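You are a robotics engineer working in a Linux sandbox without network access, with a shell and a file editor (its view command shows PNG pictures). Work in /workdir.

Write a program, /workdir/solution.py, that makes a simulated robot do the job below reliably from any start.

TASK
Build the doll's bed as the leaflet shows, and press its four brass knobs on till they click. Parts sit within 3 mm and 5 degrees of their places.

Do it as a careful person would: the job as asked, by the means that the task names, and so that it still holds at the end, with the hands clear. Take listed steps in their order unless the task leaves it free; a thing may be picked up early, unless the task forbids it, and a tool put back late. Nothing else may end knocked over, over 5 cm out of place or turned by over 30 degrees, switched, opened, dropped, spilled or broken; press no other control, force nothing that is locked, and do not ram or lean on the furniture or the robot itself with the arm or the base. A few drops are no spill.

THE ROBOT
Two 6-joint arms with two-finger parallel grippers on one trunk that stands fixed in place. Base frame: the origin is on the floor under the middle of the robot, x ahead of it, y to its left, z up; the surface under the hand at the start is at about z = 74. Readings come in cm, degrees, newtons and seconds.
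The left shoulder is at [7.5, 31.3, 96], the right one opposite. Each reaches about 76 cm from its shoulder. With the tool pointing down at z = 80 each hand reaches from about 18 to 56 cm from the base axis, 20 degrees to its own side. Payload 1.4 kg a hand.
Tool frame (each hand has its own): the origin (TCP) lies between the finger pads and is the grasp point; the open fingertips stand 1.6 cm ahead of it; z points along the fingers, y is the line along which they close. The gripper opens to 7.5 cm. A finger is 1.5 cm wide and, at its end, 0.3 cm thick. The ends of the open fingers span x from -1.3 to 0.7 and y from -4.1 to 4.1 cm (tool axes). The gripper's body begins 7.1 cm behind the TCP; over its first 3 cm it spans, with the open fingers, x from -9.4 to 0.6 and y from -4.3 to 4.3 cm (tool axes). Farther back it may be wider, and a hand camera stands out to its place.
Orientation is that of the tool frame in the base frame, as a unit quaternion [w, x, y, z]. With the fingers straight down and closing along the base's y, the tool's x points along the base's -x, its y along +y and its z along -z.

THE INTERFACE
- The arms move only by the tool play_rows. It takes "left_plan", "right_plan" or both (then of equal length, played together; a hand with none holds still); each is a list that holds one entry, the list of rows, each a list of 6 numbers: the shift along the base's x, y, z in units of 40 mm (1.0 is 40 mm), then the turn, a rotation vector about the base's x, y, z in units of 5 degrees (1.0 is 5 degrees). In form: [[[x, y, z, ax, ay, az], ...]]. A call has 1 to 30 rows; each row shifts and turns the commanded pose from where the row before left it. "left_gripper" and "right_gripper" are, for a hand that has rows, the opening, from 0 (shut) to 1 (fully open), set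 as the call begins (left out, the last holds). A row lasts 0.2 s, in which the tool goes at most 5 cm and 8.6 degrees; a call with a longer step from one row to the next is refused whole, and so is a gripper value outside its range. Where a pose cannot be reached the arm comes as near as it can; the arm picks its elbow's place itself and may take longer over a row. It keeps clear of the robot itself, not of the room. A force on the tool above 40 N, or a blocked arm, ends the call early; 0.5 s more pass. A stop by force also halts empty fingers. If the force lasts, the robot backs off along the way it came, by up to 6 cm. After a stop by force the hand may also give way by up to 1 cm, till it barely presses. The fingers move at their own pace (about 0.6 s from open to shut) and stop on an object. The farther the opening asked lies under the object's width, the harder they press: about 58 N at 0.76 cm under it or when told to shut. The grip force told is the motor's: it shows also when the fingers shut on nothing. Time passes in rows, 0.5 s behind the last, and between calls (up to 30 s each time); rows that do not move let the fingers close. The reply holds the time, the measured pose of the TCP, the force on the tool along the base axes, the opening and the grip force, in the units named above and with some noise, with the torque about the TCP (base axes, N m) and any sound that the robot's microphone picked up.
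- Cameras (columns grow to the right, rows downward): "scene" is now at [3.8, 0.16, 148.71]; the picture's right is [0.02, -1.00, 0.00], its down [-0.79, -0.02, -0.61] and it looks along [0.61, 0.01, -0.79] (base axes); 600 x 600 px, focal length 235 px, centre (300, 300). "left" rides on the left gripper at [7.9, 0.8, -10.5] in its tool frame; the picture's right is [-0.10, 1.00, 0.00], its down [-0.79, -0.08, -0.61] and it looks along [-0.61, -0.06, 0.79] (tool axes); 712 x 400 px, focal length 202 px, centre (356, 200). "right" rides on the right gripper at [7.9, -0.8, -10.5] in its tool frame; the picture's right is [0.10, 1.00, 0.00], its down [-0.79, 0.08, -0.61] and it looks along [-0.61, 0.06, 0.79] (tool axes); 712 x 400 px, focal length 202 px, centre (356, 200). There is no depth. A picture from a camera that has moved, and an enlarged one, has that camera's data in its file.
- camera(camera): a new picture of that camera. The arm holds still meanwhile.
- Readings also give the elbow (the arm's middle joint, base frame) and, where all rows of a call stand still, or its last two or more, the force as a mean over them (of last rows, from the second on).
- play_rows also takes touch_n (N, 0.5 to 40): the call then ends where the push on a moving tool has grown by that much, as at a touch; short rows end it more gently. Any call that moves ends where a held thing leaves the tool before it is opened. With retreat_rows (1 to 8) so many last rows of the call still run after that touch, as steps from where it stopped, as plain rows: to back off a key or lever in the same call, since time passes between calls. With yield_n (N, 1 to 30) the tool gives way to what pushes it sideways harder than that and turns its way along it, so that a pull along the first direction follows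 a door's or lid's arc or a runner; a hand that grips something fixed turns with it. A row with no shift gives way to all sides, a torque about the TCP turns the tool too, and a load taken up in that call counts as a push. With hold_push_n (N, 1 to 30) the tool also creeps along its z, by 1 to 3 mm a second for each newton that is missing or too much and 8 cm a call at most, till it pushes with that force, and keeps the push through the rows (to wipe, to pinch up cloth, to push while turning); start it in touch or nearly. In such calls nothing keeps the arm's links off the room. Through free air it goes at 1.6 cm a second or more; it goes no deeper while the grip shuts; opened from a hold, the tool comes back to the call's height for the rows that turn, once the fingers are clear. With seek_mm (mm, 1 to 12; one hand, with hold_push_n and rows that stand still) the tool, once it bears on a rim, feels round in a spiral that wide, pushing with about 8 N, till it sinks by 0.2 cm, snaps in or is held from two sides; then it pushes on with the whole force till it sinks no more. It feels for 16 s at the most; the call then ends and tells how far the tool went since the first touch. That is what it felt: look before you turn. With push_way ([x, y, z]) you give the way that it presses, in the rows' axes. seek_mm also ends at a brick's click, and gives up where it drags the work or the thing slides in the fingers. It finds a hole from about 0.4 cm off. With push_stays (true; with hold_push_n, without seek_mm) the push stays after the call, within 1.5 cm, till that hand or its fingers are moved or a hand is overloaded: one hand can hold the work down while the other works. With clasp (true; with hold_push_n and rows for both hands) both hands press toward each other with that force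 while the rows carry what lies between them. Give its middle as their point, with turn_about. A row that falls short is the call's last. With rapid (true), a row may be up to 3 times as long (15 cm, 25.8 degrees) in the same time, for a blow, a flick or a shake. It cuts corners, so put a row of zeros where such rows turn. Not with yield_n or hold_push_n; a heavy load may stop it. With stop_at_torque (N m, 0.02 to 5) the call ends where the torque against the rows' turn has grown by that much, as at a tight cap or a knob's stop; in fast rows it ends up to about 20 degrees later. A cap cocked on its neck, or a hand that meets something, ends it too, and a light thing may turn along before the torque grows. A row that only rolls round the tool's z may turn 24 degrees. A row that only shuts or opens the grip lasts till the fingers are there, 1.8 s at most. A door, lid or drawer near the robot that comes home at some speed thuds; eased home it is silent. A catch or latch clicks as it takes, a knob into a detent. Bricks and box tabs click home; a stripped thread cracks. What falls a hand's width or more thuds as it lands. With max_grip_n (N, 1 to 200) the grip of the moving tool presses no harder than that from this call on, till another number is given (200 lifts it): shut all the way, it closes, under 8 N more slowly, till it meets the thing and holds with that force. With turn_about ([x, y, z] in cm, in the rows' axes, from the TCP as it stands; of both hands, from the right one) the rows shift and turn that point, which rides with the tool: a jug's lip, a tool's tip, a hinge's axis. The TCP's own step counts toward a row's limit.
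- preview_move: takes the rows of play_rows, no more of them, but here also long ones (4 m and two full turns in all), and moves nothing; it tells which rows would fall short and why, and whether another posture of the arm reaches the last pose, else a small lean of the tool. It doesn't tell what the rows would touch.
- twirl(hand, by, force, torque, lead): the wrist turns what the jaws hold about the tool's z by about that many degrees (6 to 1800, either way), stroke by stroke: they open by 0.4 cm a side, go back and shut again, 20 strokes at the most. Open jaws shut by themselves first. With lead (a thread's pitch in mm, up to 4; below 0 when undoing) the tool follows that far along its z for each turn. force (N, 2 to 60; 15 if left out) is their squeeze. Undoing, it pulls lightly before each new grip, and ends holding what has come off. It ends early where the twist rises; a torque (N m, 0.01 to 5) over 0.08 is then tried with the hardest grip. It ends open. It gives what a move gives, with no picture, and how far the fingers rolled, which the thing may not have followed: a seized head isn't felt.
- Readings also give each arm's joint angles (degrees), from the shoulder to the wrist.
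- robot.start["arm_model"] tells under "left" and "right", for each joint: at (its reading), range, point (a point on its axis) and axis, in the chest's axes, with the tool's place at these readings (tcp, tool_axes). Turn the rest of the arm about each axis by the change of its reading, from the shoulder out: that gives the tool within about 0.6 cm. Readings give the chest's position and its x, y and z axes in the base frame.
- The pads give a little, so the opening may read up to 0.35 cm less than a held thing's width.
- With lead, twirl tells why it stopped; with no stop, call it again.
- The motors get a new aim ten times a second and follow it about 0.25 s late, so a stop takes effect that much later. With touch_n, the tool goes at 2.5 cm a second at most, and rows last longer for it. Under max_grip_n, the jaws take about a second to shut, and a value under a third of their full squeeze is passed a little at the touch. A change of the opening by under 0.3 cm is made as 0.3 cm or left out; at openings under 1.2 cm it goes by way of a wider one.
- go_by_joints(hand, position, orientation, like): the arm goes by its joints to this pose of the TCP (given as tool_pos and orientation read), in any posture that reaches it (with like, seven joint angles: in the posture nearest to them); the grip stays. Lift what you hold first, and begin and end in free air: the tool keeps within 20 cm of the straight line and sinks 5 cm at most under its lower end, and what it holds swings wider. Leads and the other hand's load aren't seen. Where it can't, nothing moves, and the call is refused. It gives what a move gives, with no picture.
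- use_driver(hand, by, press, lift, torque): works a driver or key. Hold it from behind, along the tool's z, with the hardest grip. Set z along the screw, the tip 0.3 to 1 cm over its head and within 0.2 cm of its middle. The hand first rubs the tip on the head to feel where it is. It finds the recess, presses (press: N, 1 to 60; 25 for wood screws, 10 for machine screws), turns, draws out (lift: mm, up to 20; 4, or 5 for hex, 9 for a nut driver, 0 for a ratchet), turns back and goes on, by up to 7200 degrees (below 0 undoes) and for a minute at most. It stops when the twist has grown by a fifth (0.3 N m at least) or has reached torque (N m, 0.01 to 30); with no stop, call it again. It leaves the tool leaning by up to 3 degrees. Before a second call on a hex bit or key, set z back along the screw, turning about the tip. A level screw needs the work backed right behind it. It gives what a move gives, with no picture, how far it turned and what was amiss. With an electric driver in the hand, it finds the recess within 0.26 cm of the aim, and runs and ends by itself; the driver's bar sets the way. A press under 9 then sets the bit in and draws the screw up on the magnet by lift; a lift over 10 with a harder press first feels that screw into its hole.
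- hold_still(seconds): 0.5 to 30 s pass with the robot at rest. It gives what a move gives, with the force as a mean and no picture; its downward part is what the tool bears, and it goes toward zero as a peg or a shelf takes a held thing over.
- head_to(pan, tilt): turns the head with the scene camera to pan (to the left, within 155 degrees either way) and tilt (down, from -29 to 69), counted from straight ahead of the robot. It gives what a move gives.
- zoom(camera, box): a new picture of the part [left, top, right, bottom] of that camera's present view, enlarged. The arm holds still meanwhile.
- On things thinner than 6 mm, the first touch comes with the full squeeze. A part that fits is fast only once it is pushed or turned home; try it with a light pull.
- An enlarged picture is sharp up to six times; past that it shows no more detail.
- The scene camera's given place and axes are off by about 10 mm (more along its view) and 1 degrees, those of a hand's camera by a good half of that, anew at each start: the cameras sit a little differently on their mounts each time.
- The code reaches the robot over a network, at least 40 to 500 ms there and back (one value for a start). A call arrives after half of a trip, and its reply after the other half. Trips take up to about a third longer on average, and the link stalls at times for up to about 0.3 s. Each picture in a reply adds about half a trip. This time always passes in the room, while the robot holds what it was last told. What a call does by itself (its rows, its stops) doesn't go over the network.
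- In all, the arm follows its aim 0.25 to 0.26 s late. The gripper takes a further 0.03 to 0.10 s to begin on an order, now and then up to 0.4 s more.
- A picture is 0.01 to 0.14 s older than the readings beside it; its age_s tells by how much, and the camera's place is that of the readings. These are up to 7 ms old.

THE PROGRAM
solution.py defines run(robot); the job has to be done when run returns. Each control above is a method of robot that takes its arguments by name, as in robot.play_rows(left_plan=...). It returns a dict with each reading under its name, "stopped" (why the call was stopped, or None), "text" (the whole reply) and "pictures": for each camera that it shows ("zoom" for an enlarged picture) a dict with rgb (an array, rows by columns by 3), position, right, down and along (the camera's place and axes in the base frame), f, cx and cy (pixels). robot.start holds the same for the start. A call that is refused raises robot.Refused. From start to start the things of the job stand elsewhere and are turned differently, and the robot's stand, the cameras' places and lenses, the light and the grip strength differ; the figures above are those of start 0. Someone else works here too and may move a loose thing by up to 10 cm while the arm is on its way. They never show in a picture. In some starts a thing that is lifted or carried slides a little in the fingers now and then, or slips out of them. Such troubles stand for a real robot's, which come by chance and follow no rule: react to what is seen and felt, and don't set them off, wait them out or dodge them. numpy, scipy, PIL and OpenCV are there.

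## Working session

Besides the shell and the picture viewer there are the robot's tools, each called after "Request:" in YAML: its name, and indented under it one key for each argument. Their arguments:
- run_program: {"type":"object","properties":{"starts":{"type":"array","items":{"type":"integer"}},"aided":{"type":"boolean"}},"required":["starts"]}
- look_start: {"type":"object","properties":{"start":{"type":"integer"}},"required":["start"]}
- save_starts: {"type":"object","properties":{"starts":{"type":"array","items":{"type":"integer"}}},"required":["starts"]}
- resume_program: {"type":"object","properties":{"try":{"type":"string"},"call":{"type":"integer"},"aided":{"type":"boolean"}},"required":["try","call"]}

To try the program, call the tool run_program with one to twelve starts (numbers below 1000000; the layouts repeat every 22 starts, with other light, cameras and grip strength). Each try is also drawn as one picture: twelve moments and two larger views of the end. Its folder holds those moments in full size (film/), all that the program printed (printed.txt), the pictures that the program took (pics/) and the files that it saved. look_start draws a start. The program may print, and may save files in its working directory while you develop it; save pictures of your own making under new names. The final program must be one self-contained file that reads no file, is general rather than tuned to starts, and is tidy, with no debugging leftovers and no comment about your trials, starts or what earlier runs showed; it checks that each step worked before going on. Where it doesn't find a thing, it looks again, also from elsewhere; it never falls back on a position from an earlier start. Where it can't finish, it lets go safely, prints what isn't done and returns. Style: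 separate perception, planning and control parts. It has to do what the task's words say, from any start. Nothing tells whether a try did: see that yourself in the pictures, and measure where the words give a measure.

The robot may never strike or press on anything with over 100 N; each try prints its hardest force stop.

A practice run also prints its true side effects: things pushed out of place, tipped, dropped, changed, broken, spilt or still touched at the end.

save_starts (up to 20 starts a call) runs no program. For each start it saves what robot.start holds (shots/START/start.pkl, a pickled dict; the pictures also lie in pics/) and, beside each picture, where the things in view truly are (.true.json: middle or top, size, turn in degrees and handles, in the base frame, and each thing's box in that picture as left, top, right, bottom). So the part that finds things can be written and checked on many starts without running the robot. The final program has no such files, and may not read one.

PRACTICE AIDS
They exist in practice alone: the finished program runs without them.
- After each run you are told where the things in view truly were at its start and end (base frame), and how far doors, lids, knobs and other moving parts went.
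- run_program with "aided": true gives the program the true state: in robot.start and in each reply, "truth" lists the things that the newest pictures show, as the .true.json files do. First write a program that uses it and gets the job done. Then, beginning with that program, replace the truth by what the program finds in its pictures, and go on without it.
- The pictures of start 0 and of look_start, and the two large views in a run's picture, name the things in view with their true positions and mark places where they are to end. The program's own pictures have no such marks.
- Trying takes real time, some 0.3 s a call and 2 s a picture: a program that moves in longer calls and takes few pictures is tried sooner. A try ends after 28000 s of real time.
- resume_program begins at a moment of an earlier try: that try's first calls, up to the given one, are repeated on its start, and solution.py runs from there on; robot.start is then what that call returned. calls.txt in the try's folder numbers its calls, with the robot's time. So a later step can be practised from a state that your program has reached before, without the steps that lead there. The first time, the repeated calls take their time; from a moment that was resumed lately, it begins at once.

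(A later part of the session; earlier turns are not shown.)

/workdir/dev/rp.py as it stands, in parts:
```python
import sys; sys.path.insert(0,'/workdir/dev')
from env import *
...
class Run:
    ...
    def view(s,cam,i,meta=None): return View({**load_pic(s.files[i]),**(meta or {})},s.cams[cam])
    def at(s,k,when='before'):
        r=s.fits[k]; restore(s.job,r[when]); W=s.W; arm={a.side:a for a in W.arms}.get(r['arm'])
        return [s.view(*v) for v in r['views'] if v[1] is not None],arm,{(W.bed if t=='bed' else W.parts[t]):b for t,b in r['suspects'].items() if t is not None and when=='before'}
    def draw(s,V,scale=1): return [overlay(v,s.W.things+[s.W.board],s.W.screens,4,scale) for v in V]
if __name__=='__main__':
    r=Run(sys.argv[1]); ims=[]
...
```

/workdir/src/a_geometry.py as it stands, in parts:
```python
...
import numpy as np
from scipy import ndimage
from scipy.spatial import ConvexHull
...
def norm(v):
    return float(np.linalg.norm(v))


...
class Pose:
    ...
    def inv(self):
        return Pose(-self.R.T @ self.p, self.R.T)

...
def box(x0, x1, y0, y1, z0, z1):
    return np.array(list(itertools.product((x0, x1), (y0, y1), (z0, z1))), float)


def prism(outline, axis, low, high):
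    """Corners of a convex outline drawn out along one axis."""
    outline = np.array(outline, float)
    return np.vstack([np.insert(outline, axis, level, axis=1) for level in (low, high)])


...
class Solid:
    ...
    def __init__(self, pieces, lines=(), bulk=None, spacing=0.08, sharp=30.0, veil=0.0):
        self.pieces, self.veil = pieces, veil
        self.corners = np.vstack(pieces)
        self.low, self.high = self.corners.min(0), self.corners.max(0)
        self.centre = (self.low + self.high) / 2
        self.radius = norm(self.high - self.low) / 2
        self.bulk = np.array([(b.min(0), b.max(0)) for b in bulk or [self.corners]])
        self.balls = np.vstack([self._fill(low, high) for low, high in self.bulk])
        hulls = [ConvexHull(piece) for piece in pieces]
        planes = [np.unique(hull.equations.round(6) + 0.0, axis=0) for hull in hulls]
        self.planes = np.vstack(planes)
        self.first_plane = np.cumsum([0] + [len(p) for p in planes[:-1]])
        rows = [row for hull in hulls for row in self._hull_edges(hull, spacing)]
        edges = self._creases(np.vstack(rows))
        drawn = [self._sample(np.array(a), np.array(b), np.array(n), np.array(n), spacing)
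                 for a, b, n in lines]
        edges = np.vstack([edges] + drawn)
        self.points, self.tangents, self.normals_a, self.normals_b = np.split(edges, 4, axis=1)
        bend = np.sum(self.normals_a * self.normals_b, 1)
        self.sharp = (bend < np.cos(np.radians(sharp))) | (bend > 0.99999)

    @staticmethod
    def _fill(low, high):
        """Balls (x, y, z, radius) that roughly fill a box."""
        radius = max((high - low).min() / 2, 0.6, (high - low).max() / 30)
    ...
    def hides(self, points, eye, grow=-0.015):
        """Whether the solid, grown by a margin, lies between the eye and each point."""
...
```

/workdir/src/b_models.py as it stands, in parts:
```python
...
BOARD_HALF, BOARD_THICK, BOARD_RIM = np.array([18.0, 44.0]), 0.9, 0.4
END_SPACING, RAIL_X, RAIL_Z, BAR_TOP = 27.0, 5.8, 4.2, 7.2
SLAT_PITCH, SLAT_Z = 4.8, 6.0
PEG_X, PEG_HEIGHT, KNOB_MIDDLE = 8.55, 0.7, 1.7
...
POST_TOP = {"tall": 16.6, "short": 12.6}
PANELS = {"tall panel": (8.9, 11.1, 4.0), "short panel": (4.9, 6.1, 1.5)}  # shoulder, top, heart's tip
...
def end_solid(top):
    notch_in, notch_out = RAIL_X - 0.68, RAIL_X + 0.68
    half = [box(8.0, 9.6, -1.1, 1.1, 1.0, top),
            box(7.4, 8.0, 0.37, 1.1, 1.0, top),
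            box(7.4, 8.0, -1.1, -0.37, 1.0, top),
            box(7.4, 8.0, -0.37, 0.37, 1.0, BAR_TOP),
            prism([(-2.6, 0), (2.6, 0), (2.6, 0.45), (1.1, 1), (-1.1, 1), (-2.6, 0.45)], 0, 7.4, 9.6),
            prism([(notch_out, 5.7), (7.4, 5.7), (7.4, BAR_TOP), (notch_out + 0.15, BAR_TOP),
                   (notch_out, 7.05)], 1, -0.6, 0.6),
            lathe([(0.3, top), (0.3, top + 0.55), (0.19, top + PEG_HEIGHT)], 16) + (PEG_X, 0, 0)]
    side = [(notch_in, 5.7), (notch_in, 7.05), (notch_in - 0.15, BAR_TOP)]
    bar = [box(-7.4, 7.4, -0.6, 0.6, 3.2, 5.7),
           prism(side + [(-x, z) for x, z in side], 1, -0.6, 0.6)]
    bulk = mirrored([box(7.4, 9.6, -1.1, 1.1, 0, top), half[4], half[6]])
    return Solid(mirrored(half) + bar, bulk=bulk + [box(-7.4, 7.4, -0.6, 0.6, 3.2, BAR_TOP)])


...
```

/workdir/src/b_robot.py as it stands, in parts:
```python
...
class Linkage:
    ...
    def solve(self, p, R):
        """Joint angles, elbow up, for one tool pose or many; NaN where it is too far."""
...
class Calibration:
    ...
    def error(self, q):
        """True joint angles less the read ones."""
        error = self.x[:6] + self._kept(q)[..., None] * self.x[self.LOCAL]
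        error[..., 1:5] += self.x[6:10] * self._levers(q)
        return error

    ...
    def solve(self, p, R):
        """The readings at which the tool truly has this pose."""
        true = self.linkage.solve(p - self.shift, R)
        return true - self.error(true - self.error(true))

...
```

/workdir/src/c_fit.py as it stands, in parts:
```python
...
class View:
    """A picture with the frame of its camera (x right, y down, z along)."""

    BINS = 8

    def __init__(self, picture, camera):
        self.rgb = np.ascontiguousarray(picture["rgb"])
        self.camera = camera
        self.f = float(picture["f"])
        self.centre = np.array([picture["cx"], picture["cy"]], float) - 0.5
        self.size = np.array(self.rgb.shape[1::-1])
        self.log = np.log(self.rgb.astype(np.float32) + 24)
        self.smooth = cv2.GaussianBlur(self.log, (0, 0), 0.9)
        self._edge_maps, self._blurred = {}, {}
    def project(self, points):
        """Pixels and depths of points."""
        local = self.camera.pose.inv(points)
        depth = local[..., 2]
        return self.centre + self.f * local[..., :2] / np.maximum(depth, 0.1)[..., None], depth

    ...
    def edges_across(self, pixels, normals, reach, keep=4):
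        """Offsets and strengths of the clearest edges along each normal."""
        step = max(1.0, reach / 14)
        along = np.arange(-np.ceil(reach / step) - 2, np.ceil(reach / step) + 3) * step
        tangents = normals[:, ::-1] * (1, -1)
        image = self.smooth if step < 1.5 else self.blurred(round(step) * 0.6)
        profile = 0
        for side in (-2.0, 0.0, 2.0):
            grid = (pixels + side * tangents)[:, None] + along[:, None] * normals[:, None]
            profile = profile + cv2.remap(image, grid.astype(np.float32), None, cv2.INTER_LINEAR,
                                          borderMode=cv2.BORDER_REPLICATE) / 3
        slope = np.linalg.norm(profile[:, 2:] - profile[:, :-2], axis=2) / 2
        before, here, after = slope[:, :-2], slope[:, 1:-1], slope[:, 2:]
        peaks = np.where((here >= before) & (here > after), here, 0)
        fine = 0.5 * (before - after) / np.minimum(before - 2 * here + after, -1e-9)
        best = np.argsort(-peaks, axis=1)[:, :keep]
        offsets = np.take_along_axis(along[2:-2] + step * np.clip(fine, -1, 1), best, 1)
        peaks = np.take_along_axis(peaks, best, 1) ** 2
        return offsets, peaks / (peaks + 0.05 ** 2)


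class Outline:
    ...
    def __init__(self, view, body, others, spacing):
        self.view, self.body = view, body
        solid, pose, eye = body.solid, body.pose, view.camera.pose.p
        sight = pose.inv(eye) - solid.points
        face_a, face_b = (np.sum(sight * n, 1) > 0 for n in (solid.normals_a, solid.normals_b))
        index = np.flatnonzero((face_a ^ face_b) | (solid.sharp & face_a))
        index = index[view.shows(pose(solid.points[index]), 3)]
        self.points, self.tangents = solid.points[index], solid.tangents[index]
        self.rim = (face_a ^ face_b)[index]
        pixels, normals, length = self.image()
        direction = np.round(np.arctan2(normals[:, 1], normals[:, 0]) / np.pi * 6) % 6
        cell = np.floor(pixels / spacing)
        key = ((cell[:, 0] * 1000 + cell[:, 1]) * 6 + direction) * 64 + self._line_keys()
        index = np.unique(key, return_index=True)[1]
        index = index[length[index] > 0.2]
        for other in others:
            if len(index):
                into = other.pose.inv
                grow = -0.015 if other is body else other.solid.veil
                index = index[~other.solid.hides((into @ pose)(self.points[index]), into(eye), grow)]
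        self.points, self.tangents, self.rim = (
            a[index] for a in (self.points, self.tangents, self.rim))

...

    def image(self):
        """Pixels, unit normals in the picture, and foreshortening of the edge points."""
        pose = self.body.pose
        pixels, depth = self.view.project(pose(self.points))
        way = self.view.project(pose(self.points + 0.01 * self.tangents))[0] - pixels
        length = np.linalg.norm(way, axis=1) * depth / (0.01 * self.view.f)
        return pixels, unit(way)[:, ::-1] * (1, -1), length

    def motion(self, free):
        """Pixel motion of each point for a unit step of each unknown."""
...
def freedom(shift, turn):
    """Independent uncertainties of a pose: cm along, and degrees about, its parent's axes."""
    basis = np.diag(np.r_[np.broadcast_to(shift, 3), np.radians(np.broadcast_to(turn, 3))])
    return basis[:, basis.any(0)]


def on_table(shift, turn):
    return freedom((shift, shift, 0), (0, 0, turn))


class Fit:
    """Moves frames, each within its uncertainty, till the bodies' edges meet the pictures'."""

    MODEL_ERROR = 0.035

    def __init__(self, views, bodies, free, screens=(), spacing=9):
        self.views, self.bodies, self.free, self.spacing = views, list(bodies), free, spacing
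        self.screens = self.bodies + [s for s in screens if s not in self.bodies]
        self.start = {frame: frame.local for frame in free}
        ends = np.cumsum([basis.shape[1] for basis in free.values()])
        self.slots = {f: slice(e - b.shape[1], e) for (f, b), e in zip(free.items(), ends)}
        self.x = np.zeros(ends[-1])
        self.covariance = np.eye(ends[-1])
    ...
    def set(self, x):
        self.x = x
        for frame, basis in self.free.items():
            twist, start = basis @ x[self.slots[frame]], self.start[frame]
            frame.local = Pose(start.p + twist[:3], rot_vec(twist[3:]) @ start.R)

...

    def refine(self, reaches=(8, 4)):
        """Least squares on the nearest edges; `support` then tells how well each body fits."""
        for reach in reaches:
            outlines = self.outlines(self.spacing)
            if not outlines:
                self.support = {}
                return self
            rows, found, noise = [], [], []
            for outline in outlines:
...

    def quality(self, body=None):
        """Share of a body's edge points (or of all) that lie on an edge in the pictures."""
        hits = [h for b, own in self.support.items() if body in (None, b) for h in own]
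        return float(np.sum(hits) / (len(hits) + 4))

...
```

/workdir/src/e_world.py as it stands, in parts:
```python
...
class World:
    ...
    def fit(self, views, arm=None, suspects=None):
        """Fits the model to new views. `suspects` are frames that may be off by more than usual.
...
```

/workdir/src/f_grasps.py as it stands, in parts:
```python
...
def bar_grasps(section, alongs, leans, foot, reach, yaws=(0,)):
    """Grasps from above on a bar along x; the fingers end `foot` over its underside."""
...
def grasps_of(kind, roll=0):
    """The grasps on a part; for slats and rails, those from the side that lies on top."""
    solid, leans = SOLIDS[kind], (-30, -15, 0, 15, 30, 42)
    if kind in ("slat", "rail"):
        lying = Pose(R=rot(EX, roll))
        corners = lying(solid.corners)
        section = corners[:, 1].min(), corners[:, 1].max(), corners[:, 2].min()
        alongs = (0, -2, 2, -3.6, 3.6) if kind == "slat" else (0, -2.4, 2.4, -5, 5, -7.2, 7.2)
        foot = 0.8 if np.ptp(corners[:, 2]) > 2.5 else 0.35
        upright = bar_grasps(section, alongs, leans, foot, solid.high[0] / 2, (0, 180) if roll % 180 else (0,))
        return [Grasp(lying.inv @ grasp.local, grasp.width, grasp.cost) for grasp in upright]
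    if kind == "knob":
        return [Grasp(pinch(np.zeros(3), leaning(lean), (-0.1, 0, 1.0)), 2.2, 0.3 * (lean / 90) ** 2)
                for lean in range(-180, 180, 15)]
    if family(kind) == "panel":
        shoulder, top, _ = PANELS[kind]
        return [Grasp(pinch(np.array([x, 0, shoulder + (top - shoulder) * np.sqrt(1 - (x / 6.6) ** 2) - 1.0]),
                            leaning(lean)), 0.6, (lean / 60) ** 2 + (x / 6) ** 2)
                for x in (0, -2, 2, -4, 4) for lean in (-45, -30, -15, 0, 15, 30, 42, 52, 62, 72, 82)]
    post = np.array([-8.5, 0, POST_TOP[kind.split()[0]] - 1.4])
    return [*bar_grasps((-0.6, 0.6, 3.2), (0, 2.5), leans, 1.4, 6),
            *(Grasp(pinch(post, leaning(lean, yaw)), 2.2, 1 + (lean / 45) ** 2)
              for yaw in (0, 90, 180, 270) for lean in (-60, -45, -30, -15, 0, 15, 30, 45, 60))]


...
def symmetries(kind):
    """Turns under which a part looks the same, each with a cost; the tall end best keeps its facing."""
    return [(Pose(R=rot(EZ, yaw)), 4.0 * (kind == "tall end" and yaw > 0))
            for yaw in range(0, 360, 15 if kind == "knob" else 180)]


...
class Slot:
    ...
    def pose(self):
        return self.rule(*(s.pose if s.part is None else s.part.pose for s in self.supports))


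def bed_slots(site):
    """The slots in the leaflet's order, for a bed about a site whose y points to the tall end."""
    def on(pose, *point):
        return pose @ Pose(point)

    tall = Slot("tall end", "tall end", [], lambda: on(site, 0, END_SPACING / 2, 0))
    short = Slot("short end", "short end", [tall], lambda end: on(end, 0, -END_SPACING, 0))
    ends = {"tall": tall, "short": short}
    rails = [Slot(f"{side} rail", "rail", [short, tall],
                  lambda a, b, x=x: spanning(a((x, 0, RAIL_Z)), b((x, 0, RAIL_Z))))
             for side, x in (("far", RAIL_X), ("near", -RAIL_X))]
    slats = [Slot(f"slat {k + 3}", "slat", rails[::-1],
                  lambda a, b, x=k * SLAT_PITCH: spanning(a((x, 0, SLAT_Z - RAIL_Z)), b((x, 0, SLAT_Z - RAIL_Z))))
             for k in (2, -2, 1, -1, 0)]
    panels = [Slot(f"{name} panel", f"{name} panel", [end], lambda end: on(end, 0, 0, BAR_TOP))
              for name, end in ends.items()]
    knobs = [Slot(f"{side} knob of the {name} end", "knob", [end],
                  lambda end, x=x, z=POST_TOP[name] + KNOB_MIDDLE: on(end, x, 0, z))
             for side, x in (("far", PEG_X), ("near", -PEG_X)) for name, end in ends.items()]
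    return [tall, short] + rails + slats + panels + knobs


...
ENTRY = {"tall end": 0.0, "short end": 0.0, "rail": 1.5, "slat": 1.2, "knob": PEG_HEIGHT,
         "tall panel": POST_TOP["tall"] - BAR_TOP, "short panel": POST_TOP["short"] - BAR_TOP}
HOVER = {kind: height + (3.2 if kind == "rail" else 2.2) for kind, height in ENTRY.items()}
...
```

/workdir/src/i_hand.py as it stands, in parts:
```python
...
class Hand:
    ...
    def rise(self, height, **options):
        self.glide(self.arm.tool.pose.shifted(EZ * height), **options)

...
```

View /tmp/l.png

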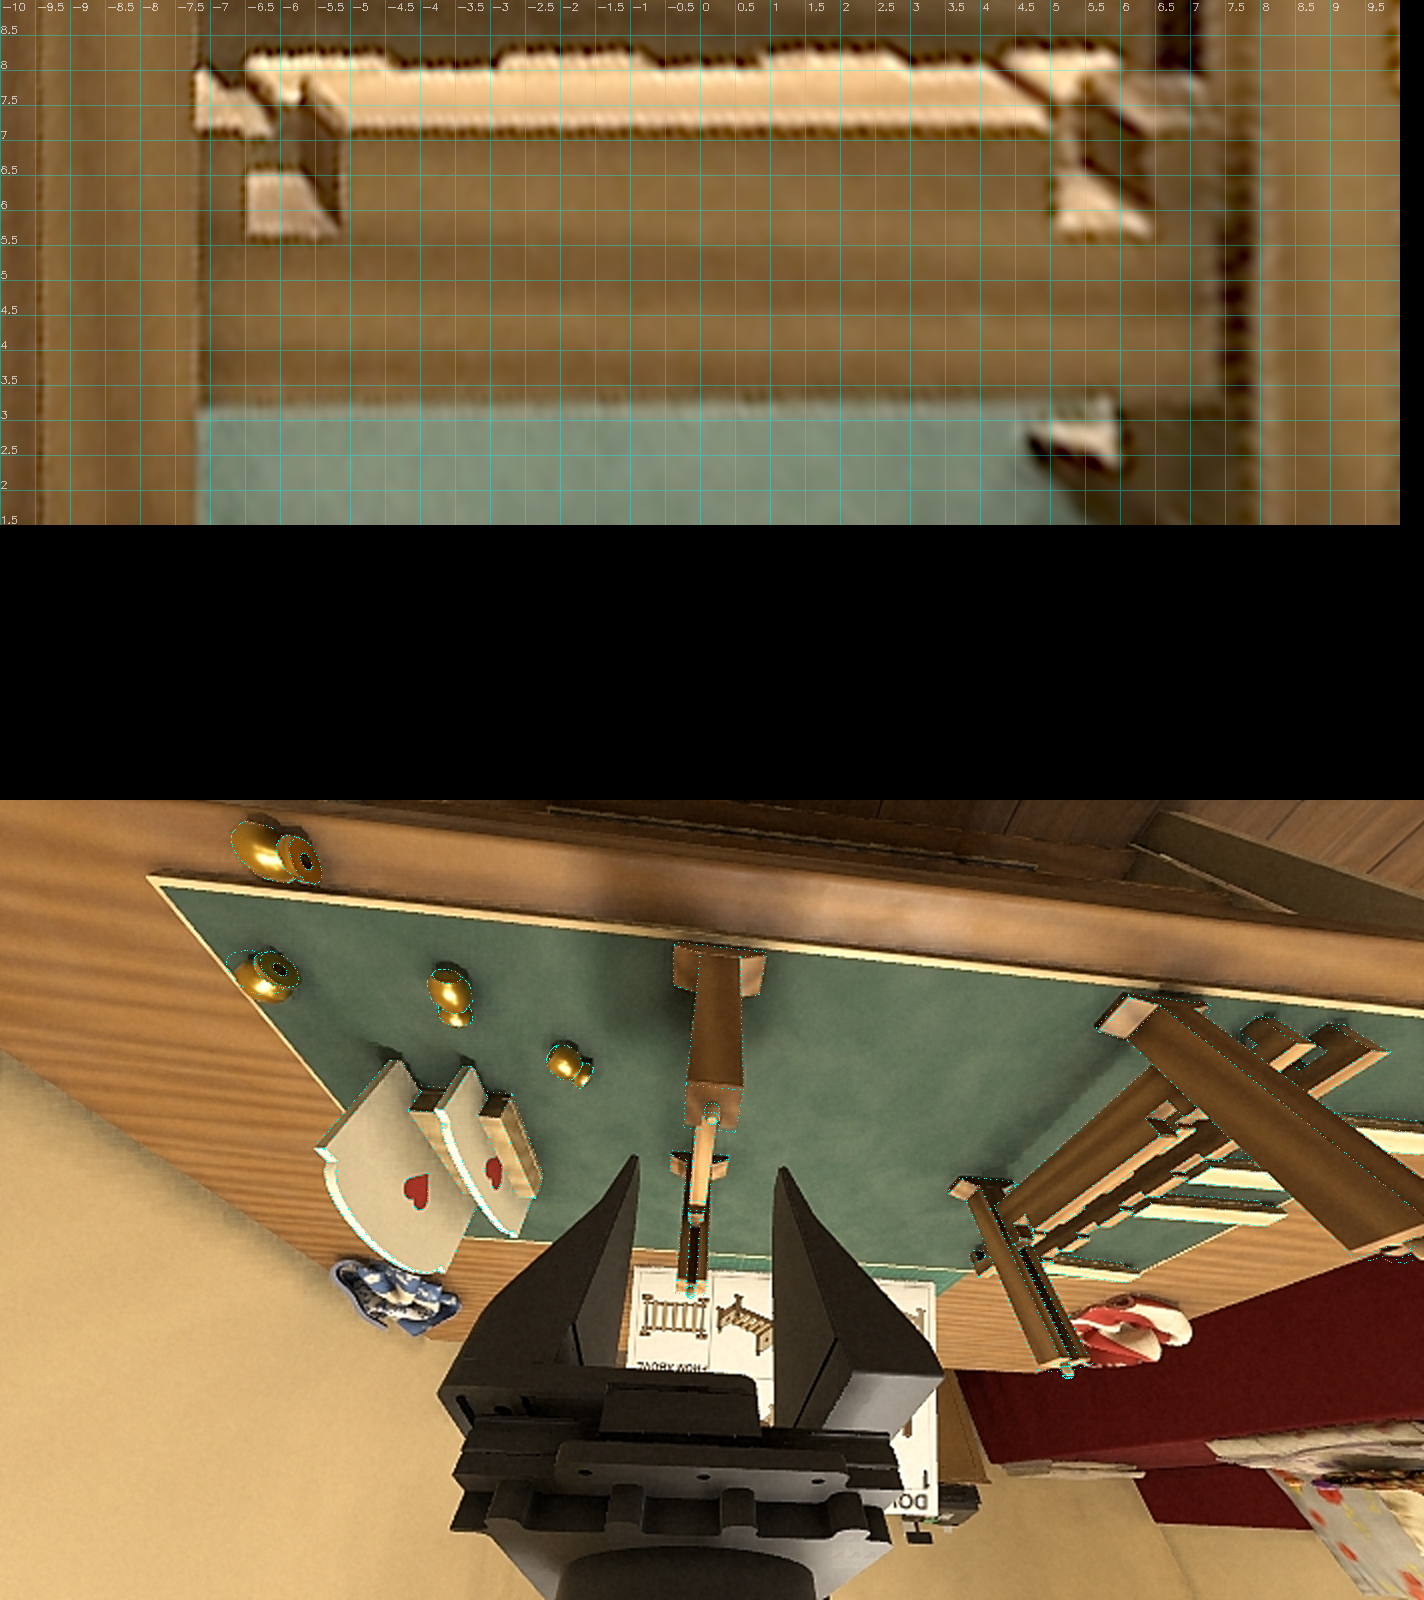

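```bash
cd /workdir
python - <<'E'
import re
p='/workdir/src/b_models.py'; s=open(p).read()
s=s.replace('''END_SPACING, RAIL_X, RAIL_Z, BAR_TOP = 27.0, 5.8, 4.2, 7.2
SLAT_PITCH, SLAT_Z = 4.8, 6.0''','''END_SPACING, RAIL_X, RAIL_Z = 27.0, 5.8, 4.3
BAR_BOTTOM, NOTCH_FLOOR, BAR_TOP, PANEL_Z = 3.3, 5.8, 7.3, 7.5
SLAT_PITCH, SLAT_Z = 4.8, 6.1''')
s=s.replace("box(7.4, 8.0, -0.37, 0.37, 1.0, BAR_TOP),","box(7.4, 8.0, -0.37, 0.37, 1.0, PANEL_Z),")
s=s.replace('''prism([(notch_out, 5.7), (7.4, 5.7), (7.4, BAR_TOP), (notch_out + 0.15, BAR_TOP),
                   (notch_out, 7.05)], 1, -0.6, 0.6),''','''prism([(notch_out, NOTCH_FLOOR), (7.4, NOTCH_FLOOR), (7.4, BAR_TOP), (notch_out + 0.15, BAR_TOP),
                   (notch_out, BAR_TOP - 0.15)], 1, -0.6, 0.6),''')
s=s.replace("side = [(notch_in, 5.7), (notch_in, 7.05), (notch_in - 0.15, BAR_TOP)]","side = [(notch_in, NOTCH_FLOOR), (notch_in, BAR_TOP - 0.15), (notch_in - 0.15, BAR_TOP)]")
s=s.replace("box(-7.4, 7.4, -0.6, 0.6, 3.2, 5.7)","box(-7.4, 7.4, -0.6, 0.6, BAR_BOTTOM, NOTCH_FLOOR)").replace("box(-7.4, 7.4, -0.6, 0.6, 3.2, BAR_TOP)","box(-7.4, 7.4, -0.6, 0.6, BAR_BOTTOM, BAR_TOP)")
open(p,'w').write(s)
p='/workdir/src/f_grasps.py'; s=open(p).read()
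s=s.replace("on(end, 0, 0, BAR_TOP)","on(end, 0, 0, PANEL_Z)").replace('POST_TOP["tall"] - BAR_TOP, "short panel": POST_TOP["short"] - BAR_TOP','POST_TOP["tall"] - PANEL_Z, "short panel": POST_TOP["short"] - PANEL_Z').replace("bar_grasps((-0.6, 0.6, 3.2)","bar_grasps((-0.6, 0.6, BAR_BOTTOM)")
open(p,'w').write(s)

p='/workdir/src/a_geometry.py'; s=open(p).read()
s=s.replace('''        self.sharp = (bend < np.cos(np.radians(sharp))) | (bend > 0.99999)
''','''        self.sharp = (bend < np.cos(np.radians(sharp))) | (bend > 0.99999)
        foot = self.points - np.sum(self.points * self.tangents, 1)[:, None] * self.tangents
        lines = np.c_[foot + 0.0013, np.abs(self.tangents)].round(2)
        self.lines = np.unique(lines, axis=0, return_inverse=True)[1].ravel()
''')
open(p,'w').write(s)

p='/workdir/src/c_fit.py'; s=open(p).read()
s=s.replace('''        slope = np.linalg.norm(profile[:, 2:] - profile[:, :-2], axis=2) / 2
''','''        rise = (profile[:, 2:] - profile[:, :-2]) / 2
        slope = np.linalg.norm(rise, axis=2)
''')
s=s.replace('''        offsets = np.take_along_axis(along[2:-2] + step * np.clip(fine, -1, 1), best, 1)
''','''        bloom = self.BLOOM * rise[:, 1:-1].mean(2)
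        offsets = np.take_along_axis(along[2:-2] + step * (np.clip(fine, -1, 1) + bloom), best, 1)
''')
s=s.replace('''    BINS = 8
''','''    BINS = 8
    BLOOM = 0.7  # pixels by which the bright side of an edge grows, for its slope in the log picture
''')
old=s[s.index("        self.points, self.tangents = solid.points[index], solid.tangents[index]"):s.index("    def image(self):")]
new='''        self.points, self.tangents, self.lines = (a[index] for a in (solid.points, solid.tangents, solid.lines))
        pixels, normals, length = self.image()
        direction = np.round(np.arctan2(normals[:, 1], normals[:, 0]) / np.pi * 6) % 6
        cell = np.floor(pixels / spacing)
        key = ((cell[:, 0] * 1000 + cell[:, 1]) * 6 + direction) * 64 + self.lines % 64
        index = np.unique(key, return_index=True)[1]
        index = index[length[index] > 0.2]
        for other in others:
            if len(index):
                into = other.pose.inv
                grow = -0.015 if other is body else other.solid.veil
                index = index[~other.solid.hides((into @ pose)(self.points[index]), into(eye), grow)]
        self.points, self.tangents, self.lines = (a[index] for a in (self.points, self.tangents, self.lines))

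'''
s=s.replace(old,new)
old=s[s.index("    def refine(self"):s.index("    def quality(self")]
new='''    def _measure(self, outlines, reach):
        """For all edge points: their motion, the edges near them, their lines, and pixels to the cm."""
        parts, lines = [], 0
        for outline in outlines:
            pixels, normals, _ = outline.image()
            scale = outline.view.f / outline.view.project(outline.body.pose(outline.points))[1]
            own = np.unique(outline.lines, return_inverse=True)[1]
            within = max(reach, 2.5 * np.hypot(0.6, self.MISMATCH * np.median(scale)))
            parts.append((np.einsum("nka,na->nk", outline.motion(self.free), normals),
                          *outline.view.edges_across(pixels, normals, within), own + lines, scale))
            lines += own.max() + 1
        return [np.concatenate(part) for part in zip(*parts)]

    def _solve(self, rows, offsets, like, lines, scale):
        """The least-squares step and its normal matrix; the points of a line share one error."""
        share = like.sum(1) + 1e-9
        rows = np.c_[rows, np.sum(like * offsets, 1) / share]
        weight = share / self.POINT_ERROR ** 2
        common = np.hypot(self.LINE_ERROR, self.MODEL_ERROR * scale)
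        by_line = sparse.csr_matrix((weight * common, (lines, np.arange(len(lines)))))
        sums = by_line @ rows
        normal = rows.T @ (rows * weight[:, None]) - sums.T @ (sums / (1 + by_line @ common)[:, None])
        pull, normal = normal[:-1, -1] - self.x, normal[:-1, :-1] + np.eye(len(self.x))
        return np.linalg.solve(normal, pull), normal

    def refine(self, reaches=(8, 4)):
        """Least squares on the nearest edges; `support` then tells how well each body fits."""
        self.support = {}
        for reach in reaches:
            outlines = self.outlines(self.spacing)
            if not outlines:
                return self
            rows, offsets, strength, lines, scale = self._measure(outlines, reach)
            step, blur = np.zeros_like(self.x), np.hypot(0.6, self.MISMATCH * scale)[:, None]
            for width in np.geomspace(reach / 2, reach / 8, 6):
                miss = offsets - (rows @ step)[:, None]
                like = strength * np.exp(-0.5 * miss ** 2 / (width ** 2 + blur ** 2))
                like /= like.sum(1, keepdims=True) + 0.25
                step, normal = self._solve(rows, offsets, like, lines, scale)
            self.set(self.x + step)
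        self.covariance = np.linalg.inv(normal)
        hits = np.split(like.sum(1) / 0.8, np.cumsum([len(o.points) for o in outlines])[:-1])
        for outline, hit in zip(outlines, hits):
            self.support.setdefault(outline.body, []).extend(hit)
        return self

    def hold(self, frame, doubt):
        """Adds that a frame has stayed within a narrower doubt, unless the pictures tell otherwise."""
        slot = self.slots[frame]
        narrow = np.linalg.pinv(self.free[frame]) @ doubt
        spread = self.covariance[slot, slot] + narrow @ narrow.T
        self.surprise = self.x[slot] @ np.linalg.solve(spread, self.x[slot])
        if self.surprise < 9 + 2 * len(spread):
            gain = np.linalg.solve(spread, self.covariance[slot]).T
            self.set(self.x - gain @ self.x[slot])
            self.covariance = self.covariance - gain @ self.covariance[slot]

    def doubt(self, frame):
        """What is left of a frame's uncertainty."""
        slot = self.slots[frame]
        return self.free[frame] @ np.linalg.cholesky(self.covariance[slot, slot])

'''
s=s.replace(old,new)
s=s.replace("    MODEL_ERROR = 0.035\n","    POINT_ERROR, LINE_ERROR = 0.6, 0.3  # pixels\n    MODEL_ERROR, MISMATCH = 0.02, 0.035\n")
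open(p,'w').write(s)
p='/workdir/src/a_geometry.py'; s=open(p).read()
s=s.replace("from scipy import ndimage","from scipy import ndimage, sparse"); open(p,'w').write(s)
E
cat > dev/shape.py <<'E'
import sys; sys.path.insert(0,'/workdir/dev')
from rp import *
def kind_of(b): return getattr(b,'kind','board')
def shape_cols(kind,P):
    x,y,z=P.T; o=0*x; X=lambda m:np.c_[np.sign(x)*m,o,o]; Y=lambda m:np.c_[o,np.sign(y)*m,o]; Z=lambda m:np.c_[o,o,1.*m]
    ax=np.abs(x); ay=np.abs(y); eq=lambda a,v,t=.012:np.abs(a-v)<t
    if kind=='board':
        low=z<-.5; felt=(ax<17.8)&(ay<43.8); top=~low&~felt
        return {'b_feltx':X(felt),'b_felty':Y(felt),'b_outx':X(~felt),'b_outy':Y(~felt),'b_feltz':Z(felt),'b_topz':Z(top),'b_lowz':Z(low)}
    if kind.endswith('end'):
        k=kind[0]; top=POST_TOP[kind.split()[0]]; peg=(z>top-.01)&(np.hypot(ax-PEG_X,y)<.35); bar=(ax<7.39)
        return {k+'_top':Z(z>top-.01),'e_pegtop':Z(z>top+.5),'e_out':X(ax>9.55),'e_in':X(eq(ax,7.4,.04)),'e_peg':X(peg),'e_pegr':np.c_[x-np.sign(x)*PEG_X,y,o]*peg[:,None]/.3,'e_posty':Y(eq(ay,1.1,.04)),'e_bary':Y(bar&(ay>.55)),
                'e_bartop':Z(bar&(z>7)),'e_barlow':Z(bar&(z<3.5)),'e_notchz':Z(bar&eq(z,NOTCH_FLOOR)),'e_notchin':X(eq(ax,RAIL_X-.72,.16)&(z>5.5)),'e_notchout':X(eq(ax,RAIL_X+.72,.16)&(z>5.5)),
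                'e_groovey':Y(eq(ay,.37,.04)&(ax<8.05)&(ax>7.3)),'e_groovex':X(eq(ax,8.0,.04)&(ay<.45)),'e_footy':Y(ay>2.5),'e_footz':Z(eq(z,.45,.03)),'e_foot1':Z(eq(z,1,.02))}
    if kind=='rail': return {'r_len':X(ax>15.1),'r_w':Y(1),'r_top':Z(z>2.8),'r_floor':Z(eq(z,2.4)),'r_roof':Z(eq(z,1.5)&(ax>12.7)&(ax<14.3)),'r_nin':X(eq(ax,12.82,.04)&(z<1.55)),'r_nout':X(eq(ax,14.18,.04)&(z<1.55))}
    if kind=='slat': return {'s_len':X(ax>6.95),'s_w':Y(ay>.95),'s_top':Z(z>1.45),'s_under':Z(eq(z,.6)),'s_boss':X((ax>4.9)&(ax<5.2)&(z<.59))}
    if kind=='knob':
        rad=np.c_[x,y,o]/np.maximum(np.hypot(x,y),.1)[:,None]; R=lambda m:rad*m[:,None]; h=z+KNOB_MIDDLE; r=np.hypot(x,y)
        return {'k_r':R(r>1.02),'k_rbase':R((h<.5)&(r>.8)),'k_neck':R(eq(h,.75,.2)),'k_rtop':R((h>2.4)&(r>.6)),'k_hole':R((h<.1)&(r<.5)),'k_base':Z(h<.1),'k_top':Z(h>2.6),'k_band0':Z(eq(h,1.35,.15)),'k_band1':Z(eq(h,2.1,.15))}
    if kind.endswith('panel'):
        sh=PANELS[kind][0]; heart=(ax<2)&(z<sh-.1)&(z>.5)
        return {'p_w':X(ax>7.6),'p_t':Y(1),kind[0]+'p_top':Z(np.maximum(z-sh,0)/(PANELS[kind][1]-sh)),kind[0]+'p_sh':Z(eq(z,sh)),'p_archw':np.c_[x/6.6*(z>sh+.01),o,o],kind[0]+'p_heart':Z(heart)}
    return {}
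NAMES=[n for k in['board','tall end','short end','rail','slat','knob','tall panel','short panel'] for n in shape_cols(k,np.zeros((1,3)))]; NAMES=list(dict.fromkeys(NAMES))+['grow']
def system(fit,W):
    O=fit.outlines(fit.spacing); rows,off,st,lines,scale=fit._measure(O,4); Es=[]
    for o in O:
        px,n,_=o.image(); v=o.view; pose=o.body.pose; E=np.zeros((len(px),len(NAMES)))
        for nm,d in shape_cols(kind_of(o.body),o.points).items(): E[:,NAMES.index(nm)]=np.sum((v.project(pose(o.points+.01*d))[0]-px)*n,1)*100*.1
        g=[cv2.remap(v.log,(px+k*n)[None].astype(np.float32),None,cv2.INTER_LINEAR)[0].mean(1) for k in(-2,2)]; E[:,-1]=(g[0]-g[1])*.1; Es.append(E)
    like=st*np.exp(-.5*off**2/(np.hypot(.6,.035*scale)[:,None]**2+.4)); like/=like.sum(1,keepdims=True)+.25
    k=len(fit.x); x=fit.x; fit.x=np.zeros(k+len(NAMES)); step,N=fit._solve(np.c_[rows,np.vstack(Es)],off,like,lines,scale); p=N@step; N[k:,k:]-=np.eye(len(NAMES))
    return N[k:,k:]-N[k:,:k]@np.linalg.solve(N[:k,:k],N[:k,k:]),p[k:]-N[k:,:k]@np.linalg.solve(N[:k,:k],p[:k])
if __name__=='__main__':
    out=[]; SS=0; qq=0
    for name in sys.argv[1:]:
        r=Run(name); S=0;q=0
        for k in list(r.fits)[::2]:
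            V,a,_=r.at(k,'after'); W=r.W
            if not V or not a: continue
            free={p:(p.doubt*2 if p.parent is a.tool or p.doubt[2].any() else on_table(.3,1.5)) for p in W.things}; free[a.tool]=freedom(.3,.5); free[W.scene]=freedom(.3,.2)
            for b in W.arms:
                if any(v.camera is b.camera for v in V): free[b.tool]=freedom(.3,.5)
            for p in W.things:
                if p.parent is a.tool: free[p]=freedom(.3,3)
            f=Fit(V,W.things+[W.board],free,W.screens,7).refine((5,4,3))
            if f.quality()>.7: s_,q_=system(f,W); S=S+s_; q=q+q_
        out.append((S,q)); SS=SS+S; qq=qq+q
    I=np.eye(len(qq)); m=np.linalg.solve(SS+I,qq)*.1; J=np.array([np.linalg.solve(SS-S+I,qq-q)*.1 for S,q in out])
    print('  '.join(f'{n} {1000*m:+.0f}±{1000*s:.0f}' for n,m,s in zip(NAMES,m,J.std(0)*np.sqrt(len(out)-1))))
E
time python dev/shape.py 012_start{0,1,2,4,5,8,9,12,14,17}
```

```text
b_feltx +19±7  b_felty +27±11  b_outx +1±7  b_outy +29±12  b_feltz -30±5  b_topz -66±7  b_lowz -53±16  t_top -64±8  e_pegtop +35±3  e_out +3±4  e_in +17±4  e_peg -17±3  e_pegr +1±2  e_posty -13±2  e_bary -4±2  e_bartop +33±6  e_barlow +84±8  e_notchz +42±5  e_notchin +28±3  e_notchout -20±4  e_groovey +1±1  e_groovex -4±4  e_footy -19±1  e_footz -17±9  e_foot1 +32±4  s_top -51±7  r_len +4±7  r_w -8±2  r_top -35±5  r_floor -51±3  r_roof -21±6  r_nin +26±6  r_nout +9±4  s_len -3±3  s_w -14±3  s_under -62±8  s_boss -13±6  k_r -27±7  k_rbase +15±2  k_neck -1±3  k_rtop +36±4  k_hole -11±5  k_base +32±4  k_top -17±6  k_band0 -22±5  k_band1 +29±12  p_w +36±8  p_t +3±3  tp_top -35±16  tp_sh -48±17  p_archw +107±7  tp_heart -91±11  sp_top -65±9  sp_sh -57±6  sp_heart -102±6  grow +43±37
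real	0m51.659s
user	0m50.917s
sys	0m0.346s
```

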